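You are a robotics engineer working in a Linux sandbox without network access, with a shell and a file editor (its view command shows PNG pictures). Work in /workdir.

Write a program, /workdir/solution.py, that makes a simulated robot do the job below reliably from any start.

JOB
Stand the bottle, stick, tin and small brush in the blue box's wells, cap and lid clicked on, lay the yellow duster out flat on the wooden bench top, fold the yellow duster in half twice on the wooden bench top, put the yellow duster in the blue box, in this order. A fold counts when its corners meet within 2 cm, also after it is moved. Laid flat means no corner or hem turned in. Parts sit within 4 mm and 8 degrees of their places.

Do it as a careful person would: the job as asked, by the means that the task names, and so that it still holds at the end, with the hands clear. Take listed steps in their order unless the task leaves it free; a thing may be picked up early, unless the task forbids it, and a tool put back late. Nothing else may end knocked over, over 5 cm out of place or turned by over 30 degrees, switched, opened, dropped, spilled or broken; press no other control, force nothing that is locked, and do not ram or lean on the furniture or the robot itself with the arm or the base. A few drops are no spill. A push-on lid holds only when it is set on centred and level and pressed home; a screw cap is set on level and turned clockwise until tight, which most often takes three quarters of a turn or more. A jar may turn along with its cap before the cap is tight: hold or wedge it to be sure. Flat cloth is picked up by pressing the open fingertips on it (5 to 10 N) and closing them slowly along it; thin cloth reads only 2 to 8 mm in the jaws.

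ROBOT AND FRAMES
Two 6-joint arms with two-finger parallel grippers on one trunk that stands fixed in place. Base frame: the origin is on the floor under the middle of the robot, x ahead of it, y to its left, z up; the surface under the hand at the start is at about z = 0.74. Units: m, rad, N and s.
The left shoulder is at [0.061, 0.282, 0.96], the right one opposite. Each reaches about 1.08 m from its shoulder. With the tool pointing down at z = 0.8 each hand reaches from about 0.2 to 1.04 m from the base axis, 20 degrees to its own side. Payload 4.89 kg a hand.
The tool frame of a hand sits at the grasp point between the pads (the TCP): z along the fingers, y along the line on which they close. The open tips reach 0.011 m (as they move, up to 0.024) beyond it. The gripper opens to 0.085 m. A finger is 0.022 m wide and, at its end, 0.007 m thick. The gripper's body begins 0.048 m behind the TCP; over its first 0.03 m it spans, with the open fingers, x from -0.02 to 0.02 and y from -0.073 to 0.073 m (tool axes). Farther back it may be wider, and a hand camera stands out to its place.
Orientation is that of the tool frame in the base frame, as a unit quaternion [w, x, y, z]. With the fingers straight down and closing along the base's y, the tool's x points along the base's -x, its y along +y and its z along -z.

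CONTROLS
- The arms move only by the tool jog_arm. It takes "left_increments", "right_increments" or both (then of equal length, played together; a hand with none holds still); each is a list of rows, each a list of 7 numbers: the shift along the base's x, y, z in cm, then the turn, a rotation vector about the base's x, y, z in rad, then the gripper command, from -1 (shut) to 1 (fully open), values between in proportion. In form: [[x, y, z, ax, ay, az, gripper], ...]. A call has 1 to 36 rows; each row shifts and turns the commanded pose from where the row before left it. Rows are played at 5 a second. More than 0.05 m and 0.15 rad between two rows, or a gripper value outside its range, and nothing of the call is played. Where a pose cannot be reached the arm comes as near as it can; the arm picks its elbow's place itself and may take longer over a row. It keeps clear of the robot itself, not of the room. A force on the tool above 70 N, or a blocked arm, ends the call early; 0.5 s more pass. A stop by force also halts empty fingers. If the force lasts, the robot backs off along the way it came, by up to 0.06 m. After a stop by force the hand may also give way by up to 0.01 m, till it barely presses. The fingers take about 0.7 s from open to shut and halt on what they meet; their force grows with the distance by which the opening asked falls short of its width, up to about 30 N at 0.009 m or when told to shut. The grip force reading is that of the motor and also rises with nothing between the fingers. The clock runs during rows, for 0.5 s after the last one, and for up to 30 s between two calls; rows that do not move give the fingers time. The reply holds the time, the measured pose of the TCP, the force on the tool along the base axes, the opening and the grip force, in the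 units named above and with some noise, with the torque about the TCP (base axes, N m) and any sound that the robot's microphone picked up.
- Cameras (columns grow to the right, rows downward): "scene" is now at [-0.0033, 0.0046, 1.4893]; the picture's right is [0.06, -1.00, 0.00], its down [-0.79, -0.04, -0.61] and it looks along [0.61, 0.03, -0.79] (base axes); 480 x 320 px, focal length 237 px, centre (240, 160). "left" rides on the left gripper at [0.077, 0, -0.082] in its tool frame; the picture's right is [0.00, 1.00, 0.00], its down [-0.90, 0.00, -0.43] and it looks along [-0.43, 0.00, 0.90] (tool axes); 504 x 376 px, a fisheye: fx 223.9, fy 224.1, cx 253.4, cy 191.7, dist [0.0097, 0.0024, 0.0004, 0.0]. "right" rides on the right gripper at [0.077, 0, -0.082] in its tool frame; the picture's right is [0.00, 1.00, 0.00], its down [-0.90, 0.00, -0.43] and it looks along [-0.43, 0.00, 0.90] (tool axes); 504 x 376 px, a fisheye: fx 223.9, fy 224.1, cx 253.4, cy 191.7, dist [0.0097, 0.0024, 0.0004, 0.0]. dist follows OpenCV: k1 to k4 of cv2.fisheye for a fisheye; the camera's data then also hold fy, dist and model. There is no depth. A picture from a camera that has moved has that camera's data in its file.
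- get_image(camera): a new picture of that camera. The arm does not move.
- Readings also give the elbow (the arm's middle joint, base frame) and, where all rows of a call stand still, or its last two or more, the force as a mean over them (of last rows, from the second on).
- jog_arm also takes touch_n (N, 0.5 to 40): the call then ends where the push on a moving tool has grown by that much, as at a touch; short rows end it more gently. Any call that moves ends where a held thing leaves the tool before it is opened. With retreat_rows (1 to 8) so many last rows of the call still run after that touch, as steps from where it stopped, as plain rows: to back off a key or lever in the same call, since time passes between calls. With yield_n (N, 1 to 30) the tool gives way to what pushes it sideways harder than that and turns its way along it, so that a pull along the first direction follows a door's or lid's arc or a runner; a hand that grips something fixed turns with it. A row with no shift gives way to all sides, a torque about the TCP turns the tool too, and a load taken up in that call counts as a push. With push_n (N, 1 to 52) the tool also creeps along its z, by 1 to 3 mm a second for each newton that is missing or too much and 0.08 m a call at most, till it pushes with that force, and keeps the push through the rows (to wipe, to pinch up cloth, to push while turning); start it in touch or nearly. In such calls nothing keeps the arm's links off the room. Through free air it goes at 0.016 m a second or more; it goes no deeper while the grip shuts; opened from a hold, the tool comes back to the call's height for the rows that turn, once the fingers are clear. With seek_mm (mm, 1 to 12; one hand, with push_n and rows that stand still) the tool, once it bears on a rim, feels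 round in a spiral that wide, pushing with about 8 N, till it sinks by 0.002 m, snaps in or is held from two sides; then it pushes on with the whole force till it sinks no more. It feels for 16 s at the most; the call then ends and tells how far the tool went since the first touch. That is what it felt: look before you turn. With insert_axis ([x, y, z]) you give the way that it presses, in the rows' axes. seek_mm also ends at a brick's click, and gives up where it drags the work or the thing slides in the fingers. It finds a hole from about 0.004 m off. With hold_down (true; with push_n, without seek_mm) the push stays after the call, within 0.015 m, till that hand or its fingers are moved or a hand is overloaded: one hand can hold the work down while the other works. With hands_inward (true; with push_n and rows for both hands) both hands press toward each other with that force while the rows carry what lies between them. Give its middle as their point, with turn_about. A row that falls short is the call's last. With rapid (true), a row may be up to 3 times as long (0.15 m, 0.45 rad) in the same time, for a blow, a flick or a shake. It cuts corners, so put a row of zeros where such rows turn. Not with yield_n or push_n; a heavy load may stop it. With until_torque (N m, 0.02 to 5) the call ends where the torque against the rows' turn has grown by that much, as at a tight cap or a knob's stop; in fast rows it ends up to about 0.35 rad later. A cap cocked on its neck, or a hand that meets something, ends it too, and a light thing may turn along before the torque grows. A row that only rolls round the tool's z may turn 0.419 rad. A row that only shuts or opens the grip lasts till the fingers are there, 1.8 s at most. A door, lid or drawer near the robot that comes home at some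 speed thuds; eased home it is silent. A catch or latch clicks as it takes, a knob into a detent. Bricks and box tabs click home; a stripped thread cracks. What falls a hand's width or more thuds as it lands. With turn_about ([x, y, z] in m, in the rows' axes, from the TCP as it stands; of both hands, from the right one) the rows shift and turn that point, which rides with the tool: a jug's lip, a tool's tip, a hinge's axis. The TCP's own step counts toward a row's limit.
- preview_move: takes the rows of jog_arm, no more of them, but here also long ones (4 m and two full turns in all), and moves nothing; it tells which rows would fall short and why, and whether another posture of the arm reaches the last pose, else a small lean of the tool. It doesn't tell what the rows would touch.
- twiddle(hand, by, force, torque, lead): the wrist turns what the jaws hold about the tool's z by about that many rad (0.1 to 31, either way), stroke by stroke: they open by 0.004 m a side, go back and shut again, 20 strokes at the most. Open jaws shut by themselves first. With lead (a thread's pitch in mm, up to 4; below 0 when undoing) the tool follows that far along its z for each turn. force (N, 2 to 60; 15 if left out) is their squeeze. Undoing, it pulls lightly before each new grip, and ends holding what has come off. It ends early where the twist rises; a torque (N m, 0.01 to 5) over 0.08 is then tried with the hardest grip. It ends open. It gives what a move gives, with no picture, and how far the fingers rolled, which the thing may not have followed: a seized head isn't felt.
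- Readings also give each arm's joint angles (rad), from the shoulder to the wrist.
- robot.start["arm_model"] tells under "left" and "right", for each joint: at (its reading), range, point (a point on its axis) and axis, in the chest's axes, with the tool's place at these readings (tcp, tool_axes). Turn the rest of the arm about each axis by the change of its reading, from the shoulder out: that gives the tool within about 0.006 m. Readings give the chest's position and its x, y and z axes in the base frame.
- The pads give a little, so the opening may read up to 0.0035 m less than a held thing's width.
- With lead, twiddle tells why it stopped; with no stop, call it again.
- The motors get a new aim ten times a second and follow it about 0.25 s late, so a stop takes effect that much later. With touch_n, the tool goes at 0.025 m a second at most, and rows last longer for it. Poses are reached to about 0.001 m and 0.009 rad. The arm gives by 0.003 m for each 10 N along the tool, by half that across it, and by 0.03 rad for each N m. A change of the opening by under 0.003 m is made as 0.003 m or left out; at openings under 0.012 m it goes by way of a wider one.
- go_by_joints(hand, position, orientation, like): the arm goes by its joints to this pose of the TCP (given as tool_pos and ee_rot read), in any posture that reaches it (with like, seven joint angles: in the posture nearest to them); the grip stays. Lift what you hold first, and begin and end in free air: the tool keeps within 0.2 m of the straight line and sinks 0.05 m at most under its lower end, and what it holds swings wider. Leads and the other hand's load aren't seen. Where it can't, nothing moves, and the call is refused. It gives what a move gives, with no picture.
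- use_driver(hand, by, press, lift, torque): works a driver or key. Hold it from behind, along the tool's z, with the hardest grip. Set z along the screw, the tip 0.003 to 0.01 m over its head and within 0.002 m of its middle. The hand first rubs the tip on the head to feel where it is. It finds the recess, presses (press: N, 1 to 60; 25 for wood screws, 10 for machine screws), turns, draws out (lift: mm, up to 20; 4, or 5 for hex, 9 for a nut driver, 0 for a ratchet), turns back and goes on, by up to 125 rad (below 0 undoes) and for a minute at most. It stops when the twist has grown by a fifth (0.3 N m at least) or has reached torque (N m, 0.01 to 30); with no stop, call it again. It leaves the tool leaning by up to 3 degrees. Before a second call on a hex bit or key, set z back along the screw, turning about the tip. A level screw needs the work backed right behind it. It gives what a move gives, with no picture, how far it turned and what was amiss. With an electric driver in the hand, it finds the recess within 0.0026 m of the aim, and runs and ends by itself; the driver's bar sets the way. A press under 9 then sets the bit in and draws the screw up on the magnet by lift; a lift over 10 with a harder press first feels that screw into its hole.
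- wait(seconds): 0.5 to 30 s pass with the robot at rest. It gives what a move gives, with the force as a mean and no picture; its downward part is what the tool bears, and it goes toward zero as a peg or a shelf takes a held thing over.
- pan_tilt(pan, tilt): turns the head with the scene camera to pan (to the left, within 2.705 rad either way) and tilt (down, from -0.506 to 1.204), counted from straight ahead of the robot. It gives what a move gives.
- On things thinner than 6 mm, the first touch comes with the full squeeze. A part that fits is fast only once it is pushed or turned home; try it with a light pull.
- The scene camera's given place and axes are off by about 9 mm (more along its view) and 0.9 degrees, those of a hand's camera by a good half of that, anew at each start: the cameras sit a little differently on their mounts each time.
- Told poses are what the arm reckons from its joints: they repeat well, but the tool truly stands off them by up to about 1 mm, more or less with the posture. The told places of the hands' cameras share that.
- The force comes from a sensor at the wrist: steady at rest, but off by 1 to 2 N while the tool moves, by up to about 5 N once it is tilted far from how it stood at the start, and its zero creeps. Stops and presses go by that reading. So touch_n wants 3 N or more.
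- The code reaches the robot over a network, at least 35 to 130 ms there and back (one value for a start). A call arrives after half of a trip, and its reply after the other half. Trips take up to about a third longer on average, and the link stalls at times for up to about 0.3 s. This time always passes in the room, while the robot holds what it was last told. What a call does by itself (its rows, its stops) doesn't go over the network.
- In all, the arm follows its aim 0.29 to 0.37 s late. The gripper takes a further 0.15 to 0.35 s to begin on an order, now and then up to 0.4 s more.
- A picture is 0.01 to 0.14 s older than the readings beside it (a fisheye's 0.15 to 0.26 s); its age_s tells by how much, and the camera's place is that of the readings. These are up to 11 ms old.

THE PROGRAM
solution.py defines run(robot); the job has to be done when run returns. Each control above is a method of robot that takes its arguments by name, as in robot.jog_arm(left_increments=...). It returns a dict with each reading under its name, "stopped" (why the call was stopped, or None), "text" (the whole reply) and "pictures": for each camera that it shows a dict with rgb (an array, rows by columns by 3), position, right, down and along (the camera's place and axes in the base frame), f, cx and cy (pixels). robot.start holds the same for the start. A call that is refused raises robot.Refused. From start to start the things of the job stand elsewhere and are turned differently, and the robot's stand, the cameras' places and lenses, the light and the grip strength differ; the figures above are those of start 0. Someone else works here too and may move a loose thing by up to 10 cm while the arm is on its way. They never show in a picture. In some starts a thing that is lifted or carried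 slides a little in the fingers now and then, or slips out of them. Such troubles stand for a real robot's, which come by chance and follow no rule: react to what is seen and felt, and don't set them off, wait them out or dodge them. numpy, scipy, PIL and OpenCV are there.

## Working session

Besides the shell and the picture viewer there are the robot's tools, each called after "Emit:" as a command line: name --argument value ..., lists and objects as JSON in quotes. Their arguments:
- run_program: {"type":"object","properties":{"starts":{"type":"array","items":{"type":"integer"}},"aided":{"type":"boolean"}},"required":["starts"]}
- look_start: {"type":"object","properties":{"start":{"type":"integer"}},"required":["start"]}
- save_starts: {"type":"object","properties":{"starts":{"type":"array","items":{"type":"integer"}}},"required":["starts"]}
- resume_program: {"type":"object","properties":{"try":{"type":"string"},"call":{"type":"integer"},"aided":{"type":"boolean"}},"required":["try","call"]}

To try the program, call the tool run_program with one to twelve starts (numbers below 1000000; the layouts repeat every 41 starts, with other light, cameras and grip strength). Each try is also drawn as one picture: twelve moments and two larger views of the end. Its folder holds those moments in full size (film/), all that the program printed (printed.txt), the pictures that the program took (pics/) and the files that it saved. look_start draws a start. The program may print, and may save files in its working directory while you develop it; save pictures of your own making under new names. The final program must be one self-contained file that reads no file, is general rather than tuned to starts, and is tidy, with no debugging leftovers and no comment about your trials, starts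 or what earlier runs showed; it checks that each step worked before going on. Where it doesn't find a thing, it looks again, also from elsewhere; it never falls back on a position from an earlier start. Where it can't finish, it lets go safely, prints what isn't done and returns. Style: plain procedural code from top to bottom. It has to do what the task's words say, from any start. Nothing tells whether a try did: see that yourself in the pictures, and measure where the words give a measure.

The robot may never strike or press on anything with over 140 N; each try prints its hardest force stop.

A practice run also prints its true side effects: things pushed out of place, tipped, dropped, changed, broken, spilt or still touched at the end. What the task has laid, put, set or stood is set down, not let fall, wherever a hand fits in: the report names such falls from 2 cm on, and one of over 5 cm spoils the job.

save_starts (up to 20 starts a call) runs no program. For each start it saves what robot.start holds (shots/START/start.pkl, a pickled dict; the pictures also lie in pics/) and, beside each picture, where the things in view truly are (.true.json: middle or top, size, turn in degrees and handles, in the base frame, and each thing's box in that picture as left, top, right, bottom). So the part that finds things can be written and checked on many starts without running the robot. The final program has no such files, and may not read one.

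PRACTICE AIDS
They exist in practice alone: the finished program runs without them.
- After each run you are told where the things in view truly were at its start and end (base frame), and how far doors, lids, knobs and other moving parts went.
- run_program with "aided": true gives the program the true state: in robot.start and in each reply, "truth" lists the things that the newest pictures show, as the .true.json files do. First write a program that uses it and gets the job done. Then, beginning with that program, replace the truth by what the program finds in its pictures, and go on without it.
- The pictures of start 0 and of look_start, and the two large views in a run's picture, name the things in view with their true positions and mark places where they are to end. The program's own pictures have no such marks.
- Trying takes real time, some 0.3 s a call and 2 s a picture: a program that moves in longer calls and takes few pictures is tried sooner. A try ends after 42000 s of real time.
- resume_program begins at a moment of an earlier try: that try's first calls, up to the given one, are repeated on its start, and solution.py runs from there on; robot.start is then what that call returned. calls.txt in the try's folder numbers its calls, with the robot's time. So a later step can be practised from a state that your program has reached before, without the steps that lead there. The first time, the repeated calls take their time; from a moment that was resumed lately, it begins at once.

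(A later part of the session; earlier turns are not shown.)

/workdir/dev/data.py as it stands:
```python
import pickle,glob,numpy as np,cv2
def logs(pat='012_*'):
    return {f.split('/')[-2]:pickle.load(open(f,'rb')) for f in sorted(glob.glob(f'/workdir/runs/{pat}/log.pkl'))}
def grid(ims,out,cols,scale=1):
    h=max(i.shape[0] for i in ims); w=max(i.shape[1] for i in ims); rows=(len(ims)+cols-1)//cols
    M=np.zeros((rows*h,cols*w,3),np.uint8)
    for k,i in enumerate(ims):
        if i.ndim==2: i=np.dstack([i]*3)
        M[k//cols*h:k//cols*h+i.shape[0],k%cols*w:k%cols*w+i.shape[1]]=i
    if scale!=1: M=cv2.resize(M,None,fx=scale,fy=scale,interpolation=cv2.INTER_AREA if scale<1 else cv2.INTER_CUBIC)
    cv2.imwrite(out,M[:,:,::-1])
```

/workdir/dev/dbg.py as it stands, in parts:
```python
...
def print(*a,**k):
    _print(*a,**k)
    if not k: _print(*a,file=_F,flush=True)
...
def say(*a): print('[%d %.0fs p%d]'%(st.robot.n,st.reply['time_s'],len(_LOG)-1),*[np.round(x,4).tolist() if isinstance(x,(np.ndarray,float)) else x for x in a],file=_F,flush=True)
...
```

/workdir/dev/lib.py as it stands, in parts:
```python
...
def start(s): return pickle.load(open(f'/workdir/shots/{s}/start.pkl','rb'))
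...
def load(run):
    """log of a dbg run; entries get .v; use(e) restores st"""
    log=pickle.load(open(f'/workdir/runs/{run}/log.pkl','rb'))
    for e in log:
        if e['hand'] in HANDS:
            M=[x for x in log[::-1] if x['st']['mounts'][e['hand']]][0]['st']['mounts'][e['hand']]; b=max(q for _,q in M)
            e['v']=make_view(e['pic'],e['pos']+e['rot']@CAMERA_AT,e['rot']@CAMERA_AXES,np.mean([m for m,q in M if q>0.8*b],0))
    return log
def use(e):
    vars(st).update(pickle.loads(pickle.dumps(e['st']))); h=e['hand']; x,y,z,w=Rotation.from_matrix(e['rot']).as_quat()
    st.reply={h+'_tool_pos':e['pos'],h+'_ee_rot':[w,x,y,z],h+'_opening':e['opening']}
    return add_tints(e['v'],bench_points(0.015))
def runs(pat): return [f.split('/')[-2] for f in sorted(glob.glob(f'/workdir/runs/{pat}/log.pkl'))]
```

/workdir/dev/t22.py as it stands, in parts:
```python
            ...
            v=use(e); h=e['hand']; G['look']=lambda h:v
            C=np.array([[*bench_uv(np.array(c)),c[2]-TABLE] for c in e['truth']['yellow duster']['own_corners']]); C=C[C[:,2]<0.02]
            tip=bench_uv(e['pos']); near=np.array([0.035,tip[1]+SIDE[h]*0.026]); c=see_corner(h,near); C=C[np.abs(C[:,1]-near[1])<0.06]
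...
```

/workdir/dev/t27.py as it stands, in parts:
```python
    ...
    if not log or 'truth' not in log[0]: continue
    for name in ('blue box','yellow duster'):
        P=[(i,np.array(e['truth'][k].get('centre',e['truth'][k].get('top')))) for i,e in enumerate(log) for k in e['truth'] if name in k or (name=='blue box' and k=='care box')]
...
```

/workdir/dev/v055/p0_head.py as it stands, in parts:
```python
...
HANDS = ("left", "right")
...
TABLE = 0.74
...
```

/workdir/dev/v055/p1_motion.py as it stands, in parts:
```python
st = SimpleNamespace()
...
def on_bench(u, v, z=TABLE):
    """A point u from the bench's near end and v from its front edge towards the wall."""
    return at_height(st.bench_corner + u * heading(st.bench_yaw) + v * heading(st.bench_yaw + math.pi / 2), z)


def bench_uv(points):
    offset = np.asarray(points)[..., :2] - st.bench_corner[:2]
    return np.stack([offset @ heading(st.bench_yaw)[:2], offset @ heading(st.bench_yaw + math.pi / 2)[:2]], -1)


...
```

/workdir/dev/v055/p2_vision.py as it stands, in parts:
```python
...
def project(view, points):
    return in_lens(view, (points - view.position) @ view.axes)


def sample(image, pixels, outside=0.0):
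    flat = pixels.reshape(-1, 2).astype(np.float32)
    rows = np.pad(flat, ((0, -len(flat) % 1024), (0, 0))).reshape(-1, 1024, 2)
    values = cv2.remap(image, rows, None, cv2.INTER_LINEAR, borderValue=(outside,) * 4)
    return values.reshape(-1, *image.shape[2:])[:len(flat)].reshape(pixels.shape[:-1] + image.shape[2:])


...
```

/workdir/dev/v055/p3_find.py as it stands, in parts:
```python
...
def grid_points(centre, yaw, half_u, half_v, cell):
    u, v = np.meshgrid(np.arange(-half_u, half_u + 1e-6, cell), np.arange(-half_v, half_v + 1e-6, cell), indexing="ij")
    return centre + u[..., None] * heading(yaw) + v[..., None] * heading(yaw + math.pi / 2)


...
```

```bash
cd /workdir/dev; python3 tab.py 055 | cut -c1-230; for s in 6 7 8 12 14 15 19 21 23 28; do echo -n "$s: "; awk '/^F1/{f=1} /forced/{f=0} f&&/shape_of/{printf "%s %s y%s g%s | ",$6,$7,$9,$11}' ../runs/055_start$s/say.txt; echo; done; rm -f /tmp/m.png; python3 show.py -n 5 -s 220 -c 0.17,0.52,0.2 055s16:66,74,75,76,93
```

```text
6 [F1 4/9] s53:6/5 s54:5/5 c58:3/4 p63:5/3=25 s64:6/2=6 [F2] s66:5/2=6 c69:5/1=5 p70:5/1=5 s71:6/2=7 [BOX] !
7 [F1 5/11] s79:10/1 s80:10/1 c84:10/2 p89:9/18=30 s90:8/10=11 [F2] s92:8/10=10 c95:8/10=10 p96:8/11=11 s97:6/9=12 [BOX]
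8 [F1 4/7] s77:5/5 s78:6/4 c82:5/4 p87:7/1=29 s88:7/1=8 [F2] s90:6/1=8 c93:6/1=6 p94:6/2=6 s95:5/1=9 [BOX] !
12 ! [F1 6/8] s93:4/5 s94:4/5 c98:5/5 p103:3/8=25 s104:5/5=7 [F2] s106:5/7=7 c109:4/8=9 p110:4/7=7 s111:3/5=5
14 [F1 3/4] s50:1/3 s51:5/3 c55:2/3 p60:1/4=30 s61:2/4=5 [F2] s63:2/5=5 c66:2/4=6 p67:2/5=6 s68:2/2=3 [BOX]
15 [F1 5/11] s52:6/11 s53:5/12 c57:4/7 p62:4/11=28 s63:5/10=11 [F2] s65:3/10=10 c68:3/8=11 p69:3/7=9 s70:3/9=9 [BOX] !
16 ! ! [F1 6/13] s75:31/8 s76:31/7 s77:31/7 s78:31/7 s79:31/7 c83:29/8 p92:29/21=33 s93:32/21=32 [F2] s95:32/20=33 c98:35/20=35 p99:36/20=36 s100:34/18=34 [BOX] !
19 ! [F1 2/7] s74:3/7 s75:8/6 c79:2/6 p84:4/4=29 s85:4/2=9 [F2] s87:4/2=9 c90:2/1=9 p91:3/1=11 s92:3/1=8 [BOX]
21 [F1 5/8] s78:10/5 s79:9/6 c83:10/5 p88:7/5=25 s89:7/7=14 [F2] s91:5/6=13 c94:5/7=16 p95:6/6=15 s96:4/6=12 [BOX]
23 [F1 6/10] s46:4/9 s47:4/10 c51:3/8 p56:4/8=29 s57:4/9=9 [F2] s59:4/8=8 c62:4/8=8 p63:3/7=7 s64:5/8=10 [BOX]
28 [F1 2/5] s57:2/3 s58:3/3 c62:4/3 p67:3/5=28 s68:3/5=8 [F2] s70:2/6=8 c73:2/6=7 p74:3/3=6 s75:2/3=8 [BOX]
29 ! ! ! ! ! !
6: 307 154 y6.5 g9 | 310 154 y-0.7 g6 | 162 158 y-2.5 g3 | 161 159 y0.1 g5 | 157 157 y-2.0 g4 | 
7: 312 155 y-3.6 g6 | 313 155 y0.1 g7 | 160 159 y1.5 g5 | 159 160 y-0.0 g4 | 155 157 y-1.5 g5 | 
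8: 312 155 y-3.5 g6 | 315 155 y0.1 g5 | 161 160 y-2.4 g3 | 160 160 y-0.0 g4 | 154 157 y-1.5 g4 | 
12: 313 155 y-2.7 g6 | 314 155 y-0.0 g7 | 162 159 y-1.0 g4 | 161 159 y-0.3 g5 | 
14: 313 155 y-3.2 g6 | 313 155 y0.2 g5 | 160 158 y0.0 g4 | 159 158 y-0.0 g4 | 156 157 y-2.8 g4 | 
15: 313 155 y-3.3 g3 | 312 155 y-0.3 g9 | 161 159 y-2.7 g4 | 160 159 y0.0 g5 | 157 156 y-0.5 g3 | 
19: 313 155 y-4.0 g5 | 314 155 y-0.0 g5 | 161 159 y-1.8 g4 | 159 159 y0.1 g4 | 158 156 y-0.5 g3 | 
21: 312 155 y-3.3 g9 | 312 155 y-0.6 g6 | 160 158 y2.0 g5 | 158 159 y-0.3 g5 | 157 156 y-2.8 g5 | 
23: 313 155 y-4.0 g5 | 313 155 y-0.5 g4 | 160 158 y3.4 g4 | 159 159 y-0.4 g5 | 154 157 y-2.9 g3 | 
28: 313 156 y-4.0 g4 | 315 155 y0.4 g5 | 161 160 y-1.3 g4 | 159 160 y0.2 g5 | 158 157 y-2.3 g3 | 
```

View /tmp/m.png

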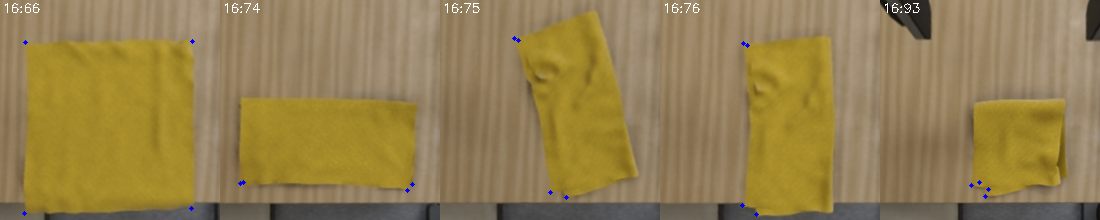

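```bash
cd /workdir/dev; rm -f /tmp/m.png; cat > t37.py <<'EOF'
from lib import *
ims=[]
for r in sys.argv[1:]:
    log=load('055_start'+r); row=[]
    for i,e in enumerate(log):
        if e['tag'].startswith('close') and ('near2' in e['tag'] or 'box' in e['tag']) :
            v=use(e); C=np.array(e['truth']['yellow duster']['own_corners']); z=0.004+(0.004 if 'box' in e['tag'] else 0)
            pts=grid_points(on_bench(*(e['corner']+[0.025,-0.025]),TABLE+z),st.bench_yaw,0.05,0.05,0.0004)[:250,:250]
            im=np.clip(sample(v.rgb,project(v,pts)),0,255); im=np.ascontiguousarray(np.clip(im*200/np.percentile(im[...,0],90),0,255).astype(np.uint8)[::-1,::-1])
            cv2.putText(im,'%s %s %d'%(r,e['tag'][6:],1000*max(np.linalg.norm(a-b) for a in C for b in C)),(2,12),0,0.42,(255,255,255)); row.append(im)
    ims.append(np.hstack((row+[row[0]*0]*4)[:4]))
cv2.imwrite('/tmp/m.png',np.vstack(ims)[...,::-1])
EOF
python3 t37.py 16 21 7 14
```

```text
(no output)
```

View /tmp/m.png

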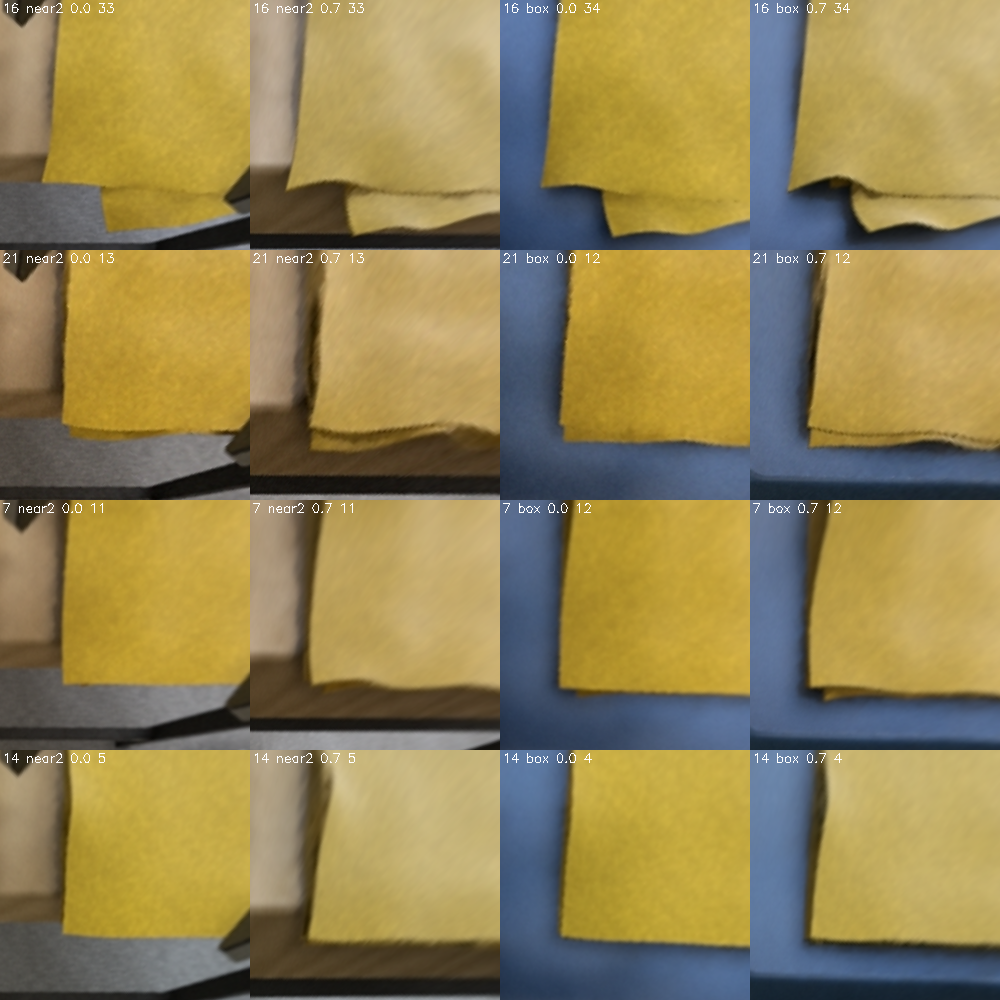

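```bash
cd /workdir/dev; for f in ../runs/051_start*/say.txt; do echo -n "$(basename $(dirname $f)): "; grep -E '^(F1|F2|BOX)' $f | sed 's/ pairs//; s/ spread//; s/ seen/:/' | tr '\n' '|'; echo; done; grep -n -v '^ ' ../runs/055_start29/say.txt | sed 's/ -\?[0-9]* -\?[0-9]* -\?[0-9]* |.*open/ open/' | cut -c1-120 | grep -v shape_of | head -70
```

```text
051_start11: F1 1 3: 155 316 5|F2 11: 162 160 3|BOX 6: 149 161 7|
051_start12: 
051_start14: F1 8 9: 156 315 6|F2 26: 155 157 23|
051_start15: F1 7 10: 156 313 7|F2 9: 156 159 8|BOX 10: 147 156 5|
051_start16: F1 1 7: 157 317 6|F2 7: 163 159 4|BOX 8: 149 158 7|
051_start17: 
051_start19: F1 7 12: 157 316 7|F2 17: 158 162 4|BOX 24: 153 160 4|
051_start21: F1 5 6: 155 314 6|F2 25: 156 158 16|BOX 26: 155 157 14|
051_start23: F1 6 9: 156 313 7|F2 28: 159 163 7|BOX 141: 159 164 11|
051_start6: F1 8 9: 155 314 6|F2 12: 162 158 4|BOX 9: 153 160 6|
051_start7: F1 8 9: 154 313 5|F2 12: 160 159 5|BOX 28: 145 157 9|
051_start8: F1 5 6: 155 315 5|F2 12: 158 157 13|BOX 12: 155 156 9|
1:start 29 variant 0
2:[181 282s p28] see_duster  open 0.27
4:[185 294s p28] pinch left 172 510 -2.25 op 0.0113
5:[190 309s p29] see_duster  open 0.42
6:[194 318s p29] pinch right 199 456 3.07 op 0.0086
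7:[197 325s p30] lift_and_stretch 0.322 open 0.19
8:[204 340s p31] see_duster  open 0.53
9:[208 349s p31] pinch right 142 446 1.47 op 0.0043
10:[211 355s p32] lift_and_stretch 0.266 open 0.18
11:[216 361s p34] share_behind 0.3905
12:[224 378s p35] see_duster  open 0.46
14:[232 393s p36] see_duster  open 0.46
16:[236 411s p36] pinch left 350 550 -2.76 op 0.0031
17:[241 429s p37] see_duster  open 0.49
18:[245 439s p37] pinch right 213 411 -3.07 op 0.0051
20:duster: it slipped out of the fingers
21:[256 469s p38] see_duster  open 0.29
23:[260 484s p38] pinch left 292 614 3.1 op 0.0027
24:[265 502s p39] see_duster  open 0.34
25:[269 512s p39] pinch right 232 477 2.81 op 0.0047
26:[272 518s p40] lift_and_stretch 0.314 open 0.14
27:[279 532s p41] see_duster  open 0.37
28:[283 542s p41] pinch right 211 453 1.75 op 0.0051
29:[286 547s p42] lift_and_stretch 0.241 open 0.13
30:[291 554s p44] share_behind 0.2568
31:[298 568s p45] see_duster  open 0.47
33:[302 584s p45] pinch left 56 648 -1.31 op 0.002
34:[307 598s p46] see_duster  open 0.3
35:[311 608s p46] pinch right 249 523 2.96 op 0.0074
37:duster: it slipped out of the fingers
38:[321 630s p47] see_duster  open 0.27
40:[325 645s p47] pinch left 338 617 -2.46 op 0.0047
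41:[331 664s p48] see_duster  open 0.39
42:[335 674s p48] pinch right 234 460 1.6 op 0.0031
43:[338 681s p49] lift_and_stretch 0.322 open 0.18
44:[345 694s p50] see_duster  open 0.29
45:[349 704s p50] pinch right 239 490 1.93 op 0.0023
46:[352 709s p51] lift_and_stretch 0.231 open 0.13
47:[357 716s p53] share_behind 0.2792
48:[364 730s p54] see_duster  open 0.41
50:[368 743s p54] pinch left 44 626 -1.37 op 0.0027
51:[373 759s p55] see_duster  open 0.32
52:[377 768s p55] pinch right 234 501 3.02 op 0.0043
53:[380 775s p56] lift_and_stretch 0.295 open 0.16
54:[387 789s p57] see_duster  open 0.33
55:[391 799s p57] pinch right 226 470 1.81 op 0.0047
56:[394 804s p58] lift_and_stretch 0.233 open 0.11
57:[399 810s p60] share_behind 0.2623
58:[406 824s p61] see_duster  open 0.43
61:duster: it slipped out of the fingers
62:[418 848s p62] see_duster  open 0.43
64:[422 860s p62] pinch left 43 629 -0.77 op 0.0023
65:[427 875s p63] see_duster  open 0.31
66:[431 885s p63] pinch right 244 485 -3.09 op 0.0031
67:[434 892s p64] lift_and_stretch 0.319 open 0.14
68:[441 906s p65] see_duster  open 0.37
69:[445 915s p65] pinch right 191 495 1.7 op 0.0035
70:[448 921s p66] lift_and_stretch 0.207 open 0.11
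71:[453 929s p68] share_behind 0.3229
72:[461 945s p69] see_duster  open 0.4
74:[465 963s p69] pinch left 208 351 2.55 op 0.0059
76:duster: it slipped out of the fingers
77:[474 980s p70] see_duster  open 0.39
79:[478 995s p70] pinch left 206 350 2.39 op 0.0023
80:[483 1013s p71] see_duster  open 0.4
81:[487 1023s p71] pinch right 222 447 1.52 op 0.0051
83:duster: it slipped out of the fingers
84:[497 1045s p72] see_duster  open 0.31
86:[501 1063s p72] pinch left 159 446 2.0 op 0.0043
87:[506 1080s p73] see_duster  open 0.42
```

```bash
cd /workdir/dev; rm -f /tmp/m.png; python3 show.py -n 6 -s 200 -c 0.17,0.52,0.28 055s29:28,29,30,31,32,35,36,37,38,39,41,45,46,47,48,50,54,55,57,61,63,65,69,71
```

```text
(no output)
```

View /tmp/m.png

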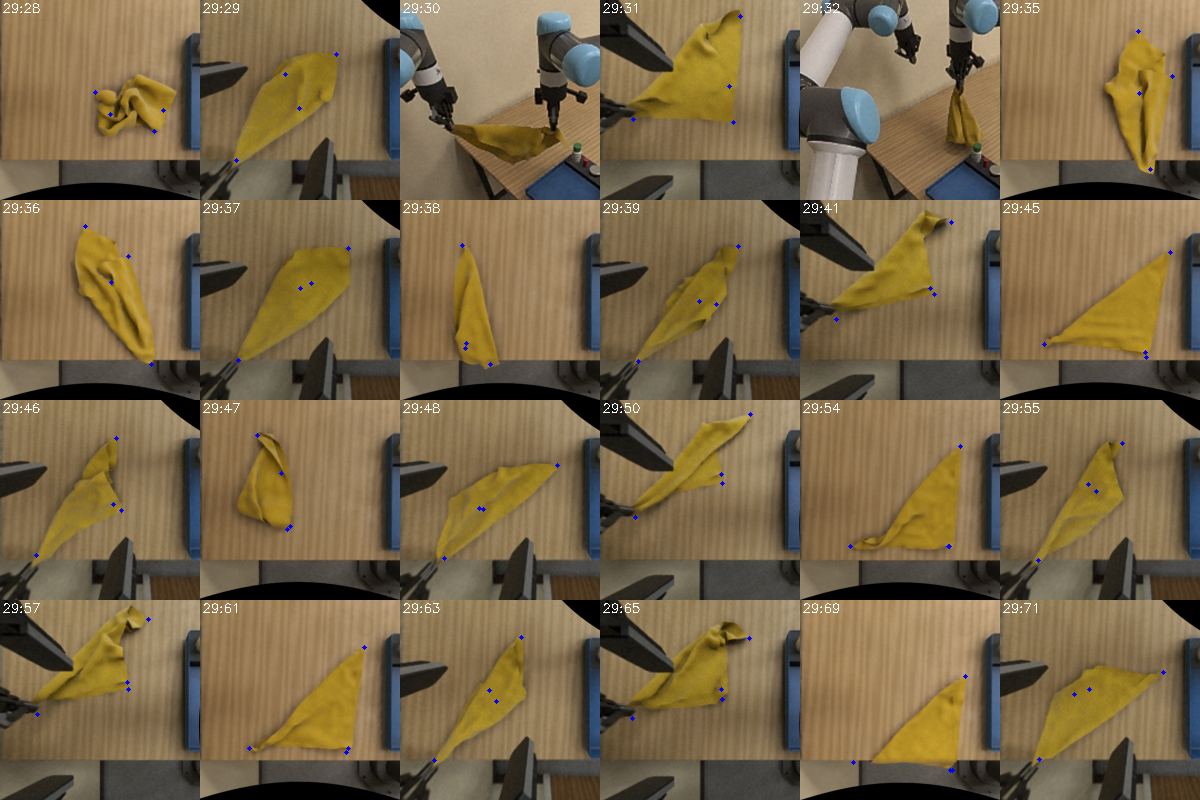

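```bash
cd /workdir/dev; ls ../runs/055_start29/; sed -n '245,249p;311,314p' ../runs/055_start29/calls.txt | cut -c1-260; for f in ../runs/05[15]_start*/say.txt; do echo -n "$(basename $(dirname $f)): "; awk '/^F1/{exit} /pinch left/{printf "L%.0f ",1000*$NF} /pinch right/{printf "R%.0f ",1000*$NF} /lift_and_stretch/{printf "s%d ",100*$5} /share_behind/{printf "b%d ",100*$5; n=1} /see_duster/&&n{printf "=%d | ",100*$NF; n=0} /^duster:/{printf "! "}' $f | cut -c1-330; echo; done
```

```text
calls.txt
film
film.png
log.pkl
pics
printed.txt
say.txt
solution.py
245 439.3 s jog_arm
246 443.7 s jog_arm
247 446.7 s jog_arm
248 448.1 s jog_arm
249 454.1 s jog_arm
311 607.6 s jog_arm
312 609.2 s jog_arm
313 610.5 s jog_arm
314 616.1 s jog_arm
051_start11: L2 R2 s30 R2 s20 b77 =67 | L2 R2 s26 b89 =81 | 

051_start12: L2 L6 L2 R2 s32 R6 s25 b25 =42 | ! L2 L2 R6 s27 R4 s36 ! L3 R4 s30 R6 s24 b68 =72 | L2 R4 s26 b63 =80 | L2 R4 s26 b68 =81 | L2 R5 ! L6 R6 s26 

051_start14: L4 R4 s29 R2 s19 b42 =40 | L4 R10 s31 R2 s26 b61 =74 | L2 R2 s26 b69 =81 | 

051_start15: L2 R2 s31 R5 s23 b77 =68 | L2 R2 s26 b89 =81 | 

051_start16: L2 L2 R3 s30 R0 R2 s39 ! L2 R2 s32 R2 s22 b68 =82 | L2 R2 s23 b60 =74 | 

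051_start17: 
051_start19: L4 L2 R5 s24 R2 s20 b66 =73 | L2 R2 s26 b66 =81 | 

051_start21: L3 L2 R2 s31 R2 s26 b84 =80 | 

051_start23: L5 L0 L9 R2 s30 R2 s25 b84 =82 | 

051_start6: L2 L2 L2 R2 s32 R2 s23 b39 =37 | L2 R2 s34 R2 s24 b76 =80 | 

051_start7: L3 L3 L5 L6 R4 s28 R3 s22 b56 =55 | L2 R4 s26 b61 =81 | 

051_start8: L3 L5 L2 R2 s32 R2 s26 b63 =63 | L2 R2 s26 b90 =82 | 

055_start12: L2 L2 L6 R6 s30 R2 s21 b66 =63 | L4 R2 s26 b63 =81 | L2 R2 s26 b66 =81 | L2 R2 s26 b67 =81 | L2 R2 s31 R6 ! L10 R2 s32 R4 s24 b67 =64 | L2 R2 s26 b63 =82 | 

055_start14: L3 R2 s31 R2 s23 b58 =56 | L2 R3 s26 b58 =81 | 

055_start15: L2 R2 s30 R6 s20 b43 =41 | L2 R2 s33 R2 s25 b86 =79 | 

055_start16: L2 L3 R2 s32 R2 s35 ! L6 R2 s30 R2 s21 b41 =37 | L2 R2 s31 R4 s38 ! L2 R6 s30 R6 s22 b10 =31 | L2 R5 s28 R2 s24 b62 =80 | 

055_start19: L4 L2 R2 s32 R6 ! L10 R2 s32 R2 s22 b59 =63 | L2 R2 s26 b68 =81 | 

055_start21: L4 L3 L0 L2 R2 s31 R2 s23 b84 =82 | 

055_start23: L4 L0 L2 R10 s31 R2 s24 b88 =77 | 

055_start28: L3 R2 s28 R5 s22 b85 =70 | L2 R2 s26 b85 =81 | 

055_start29: L11 R9 s32 R4 s26 b39 =46 | L3 R5 ! L3 R5 s31 R5 s24 b25 =47 | L2 R7 ! L5 R3 s32 R2 s23 b27 =41 | L3 R4 s29 R5 s23 b26 =43 | ! L2 R3 s31 R4 s20 b32 =40 | L6 ! L2 R5 ! L4 R5 s31 R6 s20 b28 =48 | L3 R3 s31 R2 s24 b22 =44 | ! 

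055_start6: L2 L6 L2 R2 s32 R2 s25 b71 =83 | 

055_start7: L6 L0 L0 L3 L10 R3 s28 R2 s25 b69 =72 | L2 R2 s26 b63 =79 | 

055_start8: L2 L5 L2 R2 s33 R2 s26 b32 =41 | L3 R2 s32 R2 s22 b81 =76 | L2 R2 s26 b87 =80 | 
```

```bash
cd /workdir/dev; python3 tab.py 051 23 19 7 | cut -c1-250; cat > t38.py <<'EOF'
from lib import *
for r in runs('055*'):
    log=load(r); s=r[9:]+':'; use(log[[i for i,e in enumerate(log) if e['hand'] in HANDS][-1]])
    b0=np.array(log[0]['truth']['blue box']['top']); last=b0
    for i,e in enumerate(log):
        b=np.array(e['truth']['blue box']['top'])
        if np.linalg.norm(b-last)>0.002: s+=' box p%d %s %s'%(i,e['tag'][:22],np.round(1000*(bench_uv(b)-bench_uv(last)))); last=b
    k=[i for i,e in enumerate(log) if 'hang_over_end' in e['tag']]
    if k:
        j=max(i for i in range(k[0]) if 'find_duster' in log[i]['tag']); d=log[j]['truth']['yellow duster']; C=np.array(d['own_corners'])
        D=sorted(np.linalg.norm((C[a]-C[b])[:2]) for a in range(4) for b in range(a)); s+=' flat %s %s z %s u0 %.0f'%(d['lies_open'],np.round(1000*np.array(D)),np.round(1000*(C[:,2]-TABLE)),1000*bench_uv(C)[:,0].min())
    print(s)
EOF
python3 t38.py
```

```text
7 [F1 8/9] s58:9/10 s59:12/10 c60:3/10 p65:2/5=28 s66:11/5=11 [F2] s67:12/6=14 c68:5/5=11 p69:5/5=9 s70:13/7=28 [BOX]
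19 [F1 7/12] s52:11/10 s53:11/11 c54:5/11 p59:6/13=33 s60:12/11=16 [F2] s61:13/11=19 c62:8/10=15 p63:7/11=15 s64:14/11=23 [BOX]
23 [F1 6/9] s46:7/9 s47:16/20 c48:16/18 p53:15/18=36 s54:15/20=28 [F2] s55:15/19=29 c56:18/19=31 p57:131/20=137 s58:135/19=140 [BOX]
12: box p42 check_seated/pack_part [ 4. -1.] box p111 look_at/see_duster/g [-11.  -2.]
14: box p68 look_at/see_duster/g [-12.  -2.]
15: box p70 look_at/see_duster/g [-10.  -1.]
16: box p29 check_seated/pack_part [1. 1.] box p100 look_at/see_duster/g [-16.  -4.]
19: box p37 set_in/pack_part [-2.  4.] box p46 check_seated/pack_part [1. 3.] box p92 look_at/see_duster/g [-8. -2.]
21: box p58 check_seated/pack_part [2. 1.] box p96 look_at/see_duster/g [-10.  -1.]
23: box p27 check_seated/pack_part [2. 1.] box p64 look_at/see_duster/g [-9. -2.]
28: box p34 check_seated/pack_part [2. 2.] box p75 look_at/see_duster/g [-2. -1.]
29: box p27 check_seated/pack_part [ 4. -0.]
6: box p71 look_at/see_duster/g [-13.  -1.]
7: box p97 look_at/see_duster/g [-9. -2.]
8: box p44 check_seated/pack_part [ 3. -0.] box p95 look_at/see_duster/g [-9. -2.]
```

```bash
cd /workdir/dev; cat > t39.py <<'EOF'
import sys,re,glob,numpy as np
for f in sorted(glob.glob('../runs/%s_start*/say.txt'%sys.argv[1])):
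    L=open(f).read().splitlines(); k=[i for i,l in enumerate(L) if l.startswith('F1')]
    if not k: continue
    j=max(i for i in range(k[0]) if 'share_behind' in L[i]); e=min(i for i in range(j,k[0]) if 'clamp_edge' in L[i]); s=re.findall(r'start(\d+)',f)[0]
    for i in [i for i in range(j,e) if 'see_duster' in L[i]][1:3]:
        m=re.search(r'((?:-?\d+ -?\d+ -?\d+ \| ){3}-?\d+ -?\d+ -?\d+) open (\S+)',L[i]); C=np.array([[int(x) for x in c.split()] for c in m.group(1).split('|')])
        D=sorted(int(np.linalg.norm((C[a]-C[b])[:2])) for a in range(4) for b in range(a)); w=L[i+1].split()
        s+=' || %s %s %s z%d u%d seen %s %s g%s'%(L[i].split()[2][:-1],m.group(2),D[:4],C[:,2].max(),C[:,0].min(),w[5],w[6],w[10])
    print(s)
EOF
python3 t39.py 05[15]
```

```text
11 || p41 0.98 [305, 307, 312, 314] z5 u14 seen 316 309 g7 || p42 0.98 [305, 307, 310, 310] z5 u-14 seen 311 309 g8
14 || p48 0.96 [302, 307, 309, 311] z9 u19 seen 315 306 g8 || p49 0.97 [306, 307, 307, 310] z9 u-16 seen 311 307 g8
15 || p48 0.99 [307, 310, 312, 315] z1 u14 seen 315 306 g7 || p49 0.97 [304, 310, 311, 312] z1 u-16 seen 308 307 g8
16 || p53 0.98 [307, 308, 310, 313] z1 u3 seen 316 308 g9 || p54 0.98 [307, 308, 311, 311] z1 u-17 seen 312 309 g10
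19 || p42 0.98 [304, 310, 311, 314] z5 u10 seen 316 308 g10 || p43 0.99 [306, 308, 308, 312] z6 u-21 seen 312 310 g9
21 || p44 0.96 [302, 304, 307, 313] z9 u25 seen 313 303 g7 || p45 0.96 [305, 307, 308, 309] z6 u-14 seen 307 305 g8
23 || p37 0.96 [294, 302, 309, 311] z13 u26 seen 314 303 g10 || p38 0.97 [301, 304, 304, 307] z7 u-12 seen 301 305 g10
6 || p50 0.96 [299, 310, 312, 313] z3 u22 seen 313 305 g8 || p51 0.95 [295, 304, 307, 309] z1 u-14 seen 304 306 g8
7 || p49 0.98 [298, 306, 308, 311] z12 u14 seen 315 306 g7 || p50 0.97 [302, 306, 308, 310] z4 u-15 seen 307 306 g8
8 || p48 0.97 [304, 311, 315, 316] z5 u17 seen 316 308 g5 || p49 0.98 [309, 309, 311, 312] z5 u-15 seen 308 310 g7
12 || p84 0.97 [303, 309, 309, 310] z5 u16 seen 315 308 g8 || p85 0.97 [306, 307, 308, 309] z4 u-16 seen 310 307 g8
14 || p41 0.98 [304, 310, 312, 314] z13 u18 seen 316 307 g5 || p42 0.96 [306, 309, 309, 311] z13 u-15 seen 308 309 g6
15 || p43 0.96 [302, 304, 307, 308] z12 u21 seen 313 303 g8 || p44 0.97 [303, 304, 307, 310] z12 u-17 seen 307 306 g9
16 || p63 0.95 [301, 303, 309, 312] z1 u21 seen 313 304 g9 || p64 0.96 [302, 302, 307, 310] z2 u-18 seen 308 305 g12
19 || p65 0.98 [306, 311, 311, 316] z6 u16 seen 316 309 g5 || p66 0.98 [306, 311, 312, 312] z3 u-16 seen 307 309 g7
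21 || p68 0.95 [297, 300, 306, 307] z8 u24 seen 313 302 g10 || p69 0.97 [291, 299, 305, 305] z2 u-10 seen 309 303 g13
23 || p37 0.96 [298, 302, 310, 313] z1 u22 seen 313 300 g8 || p38 0.96 [302, 305, 305, 308] z1 u-10 seen 303 305 g11
28 || p48 0.99 [305, 312, 312, 314] z7 u16 seen 315 308 g7 || p49 0.97 [308, 310, 310, 311] z7 u-15 seen 309 308 g7
6 || p44 0.96 [303, 306, 311, 312] z3 u22 seen 312 304 g9 || p45 0.97 [306, 307, 308, 309] z4 u-16 seen 307 306 g10
7 || p70 0.99 [305, 307, 309, 309] z11 u16 seen 315 306 g11 || p71 0.97 [297, 304, 310, 313] z7 u-12 seen 308 307 g12
8 || p67 0.98 [305, 305, 305, 309] z3 u16 seen 313 305 g13 || p68 0.97 [304, 307, 307, 309] z3 u-13 seen 310 307 g13
```

```bash
cd /workdir/dev; rm -f /tmp/m.png; python3 show.py -n 3 -s 360 -c 0.17,0.52,0.18 055s21:68 055s7:70 055s8:67 055s23:37 051s23:37 055s12:67
```

```text
(no output)
```

View /tmp/m.png

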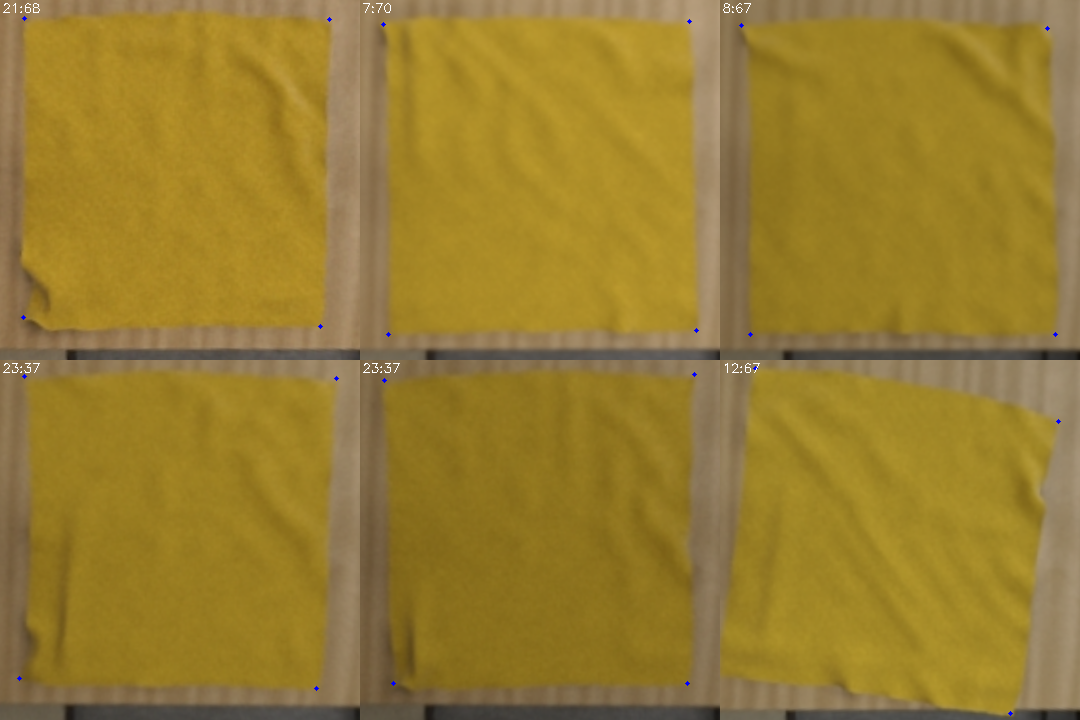

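```bash
cd /workdir/dev; grep -E 'see_duster|shape_of|share_b' ../runs/055_start12/say.txt | sed -n '8,36p' | cut -c1-125
```

```text
[306 566s p51] shape_of sides 227 271 yaw 8.9 gap 30 near -21 607, 15 371, far 176 642, 241 384,
[314 581s p52] see_duster  42 681 12 | 17 398 1 | 321 365 8 | 337 654 1 open 0.91
[314 581s p52] shape_of sides 312 293 yaw -5.4 gap 18 near 37 688, 17 395, far 337 654, 324 362,
[330 616s p55] share_behind 0.6304
[338 631s p56] see_duster  243 679 6 | -7 674 -63 | -12 372 -58 | 241 375 1 open 0.81
[338 631s p56] shape_of sides 248 309 yaw 0.6 gap 12 near -2 675, -2 365, far 245 683, 243 375,
[346 646s p57] see_duster  333 670 6 | 24 678 1 | 15 380 6 | 308 362 1 open 0.96
[346 646s p57] shape_of sides 314 304 yaw -1.8 gap 19 near 24 679, 13 372, far 337 672, 315 366,
[362 682s p60] share_behind 0.6632
[370 698s p61] see_duster  242 678 5 | -8 673 -63 | -12 372 -58 | 241 372 1 open 0.81
[370 698s p61] shape_of sides 249 309 yaw 0.7 gap 11 near -3 676, -2 365, far 245 682, 244 373,
[378 712s p62] see_duster  312 674 5 | 4 645 1 | 32 348 4 | 329 365 1 open 0.96
[378 712s p62] shape_of sides 315 306 yaw 5.5 gap 16 near 3 647, 31 341, far 314 678, 336 370,
[394 747s p65] share_behind 0.6761
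[402 763s p66] see_duster  242 677 5 | -10 671 -63 | -11 371 -58 | 241 369 1 open 0.81
[402 763s p66] shape_of sides 250 309 yaw 0.8 gap 11 near -3 674, -2 364, far 244 680, 244 370,
[410 777s p67] see_duster  342 664 5 | 34 702 1 | -4 409 5 | 288 361 1 open 0.96
[410 777s p67] shape_of sides 314 303 yaw -7.4 gap 16 near 34 704, -6 402, far 344 667, 295 363,
[419 809s p68] see_duster  141 542 6 | 259 373 5 | 171 580 1 | 2 700 29 open 0.57
[433 838s p70] see_duster  201 440 6 | 398 408 32 | 119 414 1 | 123 704 29 open 0.51
[447 871s p71] see_duster  122 554 7 | 308 495 30 | 120 498 1 | 317 654 4 open 0.3
[447 871s p71] shape_of sides 210 154 yaw -1.6 gap 42 near 143 639, 104 507, far 316 653, 319 494,
[457 904s p72] see_duster  209 531 8 | 307 427 1 | 179 496 1 | -2 693 50 open 0.45
[471 935s p74] see_duster  175 438 4 | 406 407 26 | 112 432 1 | 113 704 49 open 0.49
[483 956s p77] share_behind 0.6751
[491 972s p78] see_duster  192 614 4 | 249 392 1 | -7 378 -61 | -29 605 -72 open 0.64
[491 972s p78] shape_of sides 237 257 yaw 4.7 gap 21 near -11 629, 0 373, far 206 636, 249 392,
[499 987s p79] see_duster  309 603 5 | 331 386 1 | 24 407 1 | 35 618 2 open 0.81
[499 987s p79] shape_of sides 312 260 yaw -2.5 gap 14 near 34 660, 23 401, far 346 643, 331 387,
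```

```bash
cd /workdir/dev; ls; cat build.sh; wc -l p*.py; cat p0_head.py
```

```text
base.py
build.sh
c1.py
c10.py
c11.py
c12.py
c13.py
c14.py
c15.py
c16.py
c17.py
c18.py
c19.py
c2.py
c20.py
c21.py
c22.py
c23.py
c24.py
c25.py
c26.py
c3.py
c4.py
c5.py
c6.py
c7.py
c8.py
c9.py
d1.py
data.py
dbg.py
dbg_close.py
dbg_cloth.py
dbg_parts.py
dbg_prev.py
dbg_skip.py
dbg_top.py
dbg_v.py
dbg_var.py
e1.py
e2.py
ed.py
lib.py
lint.py
mont.py
old_p0_048.py
old_p7_048.py
old_p7_v1.txt
old_p8_048.py
p0_head.py
p1_motion.py
p2_vision.py
p3_find.py
p4_hands.py
p5_parts.py
p6_cloth.py
p7_flat.py
p8_fold.py
p9_run.py
raw.py
show.py
smoke.py
t1.py
t10.py
t11.py
t12.py
t13.py
t14.py
t15.py
t16.py
t17.py
t18.py
t19.py
t2.py
t20.py
t21.py
t22.py
t23.py
t24.py
t25.py
t26.py
t27.py
t28.py
t29.py
t3.py
t30.py
t31.py
t32.py
t33.py
t34.py
t35.py
t36.py
t37.py
t38.py
t39.py
t4.py
t5.py
t6.py
t7.py
t8.py
t9.py
tab.py
tab2.py
tmp.py
top.py
v051
v054
v055
vis.py
zp.py
#!/bin/sh
cd /workdir/dev; cat p[0-9]*.py "$@" > ../solution.py; python3 lint.py; wc -l ../solution.py
   93 p0_head.py
  214 p1_motion.py
  139 p2_vision.py
  261 p3_find.py
  186 p4_hands.py
  429 p5_parts.py
   57 p6_cloth.py
  293 p7_flat.py
  153 p8_fold.py
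   38 p9_run.py
 1863 total
"""Pack the care kit, lay the duster out flat, fold it twice and put it in the box."""
import math
from types import SimpleNamespace

import cv2
import numpy as np
from scipy.ndimage import gaussian_filter1d
from scipy.optimize import least_squares
from scipy.spatial.transform import Rotation

HANDS = ("left", "right")
SIDE = {"left": 1.0, "right": -1.0}
UP = np.array([0.0, 0.0, 1.0])
TABLE = 0.74
FULL_OPEN = 0.085
CAMERA_AT = np.array([0.078, 0.0, -0.0809])
CAMERA_AXES = np.array([[0.0, -0.9027, -0.4303], [1.0, 0.0, 0.0], [0.0, -0.4303, 0.9027]])
LONGEST_STRETCH = 0.808
NO_LEAN = np.zeros(2)
PARK = {"left": np.array([0.45, 0.36, 1.02]), "right": np.array([0.42, -0.5, 1.02])}
LOOKOUTS = (("right", 0.42, 0.32), ("left", 0.34, 0.6), ("left", 0.16, 0.52), ("left", 0.16, 0.26))

BENCH_WIDTH = 0.8
BOX = (0.1537, 0.1162)
FOAM = 0.031
FOAM_EDGE = 0.075
WELL_LINE = 0.113
WELL_FLOOR = 0.014
LANE = 0.52
DUSTER = 0.31
OVERHANG = 0.016
INSET = 0.026
TURN_SLIP = 1.09
SPLAY = {"left": 0.0, "right": 0.25}
MOST_TILT = {"left": 1.1, "right": 0.69}
LANDING = ({"left": (-0.001, -0.001), "right": (0.003, -0.001)}, {"left": (0.0045, 0.0), "right": (0.0045, 0.0)})
DRAPE = ((0.003, 0.03, 1.0), (0.02, 0.15, 0.5), (-0.045, 0.29, 0.1), (-0.04, 0.26, 0.1), (0.06, 0.235, 0.1), (0.17, 0.17, 0.25),
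         (0.255, 0.12, 0.4), (0.297, 0.09, 0.45), (0.185, 0.095, 0.55), (0.13, 0.06, 0.7), (0.095, 0.04, 0.7))
DRAPE_AGAIN = ((0.05, 0.2, 0.4), (0.0, 0.32, 0.1), (-0.045, 0.32, 0.1)) + DRAPE[3:]
INTO_BOX = ((0.062, 0.2, 0.3), (0.062, 0.16, 0.3), (-0.01, 0.085, 0.45), (-0.07, 0.035, 0.6), (-0.098, 0.019, 0.62))
SCOOP = ((-0.004, -0.028), (-0.005, -0.016), (-0.011, -0.005), (-0.009, 0.001), (-0.003, 0.002))

# A colour: how its tints (red/green, green/blue, brightness) differ from the wood's, and their tolerances.
WOOD = ((0.0, 0.0, 0.0), (0.07, 0.1, 0.6))
BLUE = ((-0.45, -0.6, -0.2), (0.25, 0.25, 0.9))
YELLOW = ((0.04, 0.75, -0.45), (0.17, 0.4, 1.0))
GREEN = ((-0.55, 0.05, -0.4), (0.3, 0.25, 0.9))
BROWN = ((0.17, -0.02, -0.85), (0.16, 0.27, 0.55))
DARK = ((-0.1, -0.23, -1.25), (0.16, 0.25, 0.85))
HOLLOW = ((-0.45, -0.05, -1.6), (0.35, 0.35, 0.85))
METAL = ((-0.14, -0.23, 0.0), (0.13, 0.2, 0.7))
GREY_FOAM = ((-0.18, -0.3, -0.65), (0.14, 0.17, 0.45))

# A part: its height, its colour and the patch that has it, its tiers (radius or half sides, foot, top),
# how far below its top the fingertips hold it, and either its well (offset along the row of wells, size)
# or the part that it closes and how high its foot sits above that part's.
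PARTS = {
    "bottle": SimpleNamespace(
        size=0.019, height=0.1, colour=((-0.11, -0.2, 0.0), (0.1, 0.14, 0.55)), patch=(0.019, 0.01, 0.078),
        tiers=[(0.019, 0.0, 0.068), (0.0135, 0.088, 0.088), (0.0067, 0.0995, 0.0995)],
        depth=0.048, well=(0.0805, 0.0203), closes=()),
    "stick": SimpleNamespace(
        size=0.0105, height=0.058, colour=((0.7, -0.16, -0.5), (0.42, 0.25, 0.9)), patch=(0.0105, 0.006, 0.058),
        tiers=[(0.0097, 0.0, 0.0575), (0.0097, 0.0575, 0.0575)],
        depth=0.024, well=(0.0294, 0.01126), closes=()),
    "tin": SimpleNamespace(
        size=0.024, height=0.038, colour=((0.0, 0.24, 0.18), (0.11, 0.17, 0.35)), patch=(0.02, 0.038, 0.038),
        tiers=[(0.0228, 0.0, 0.029), (0.0207, 0.0375, 0.0375)],
        depth=0.017, well=(-0.0256, 0.0253), closes=()),
    "brush": SimpleNamespace(
        size=(0.0275, 0.0135), height=0.034, colour=((0.16, 0.1, -0.25), (0.105, 0.2, 0.65)), patch=((0.0275, 0.0135), 0.03, 0.03),
        tiers=[((0.0275, 0.0135), 0.017, 0.032)],
        depth=0.013, well=(-0.0856, (0.0289, 0.0149)), closes=()),
    "cap": SimpleNamespace(
        size=0.017, height=0.027, colour=((-0.55, 0.1, -0.4), (0.36, 0.3, 0.9)), patch=(0.017, 0.0, 0.027),
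        tiers=[(0.0166, 0.0, 0.0265), (0.0166, 0.0265, 0.0265)],
        depth=0.016, well=None, closes=("bottle", 0.078)),
    "lid": SimpleNamespace(
        size=0.025, height=0.011, colour=((-0.14, -0.24, 0.2), (0.1, 0.17, 0.5)), patch=(0.025, 0.011, 0.011),
        tiers=[(0.0243, 0.009, 0.0102)],
        depth=0.008, well=None, closes=("tin", 0.03)),
}

# For a part that has toppled: how far from its foot it is held, its foot's colour, and the bands
# (colour, radius or half sides, start, end) that lead from there to its top.
SKINS = {
    "bottle": (0.046, METAL, [(METAL, 0.019, 0.0, 0.076), (METAL, 0.0135, 0.076, 0.088), (METAL, 0.0067, 0.088, 0.1)]),
    "stick": (0.034, DARK, [(DARK, 0.0105, 0.0, 0.011), (PARTS["stick"].colour, 0.0105, 0.011, 0.058)]),
    "tin": (0.021, BROWN, [(BROWN, 0.024, 0.0, 0.03), (METAL, 0.0215, 0.03, 0.038)]),
    "brush": (0.024, DARK, [(DARK, (0.026, 0.012), 0.0, 0.016), (PARTS["brush"].colour, (0.0275, 0.0135), 0.016, 0.034)]),
    "cap": (0.018, HOLLOW, [(PARTS["cap"].colour, 0.017, 0.0, 0.027)]),
}
```

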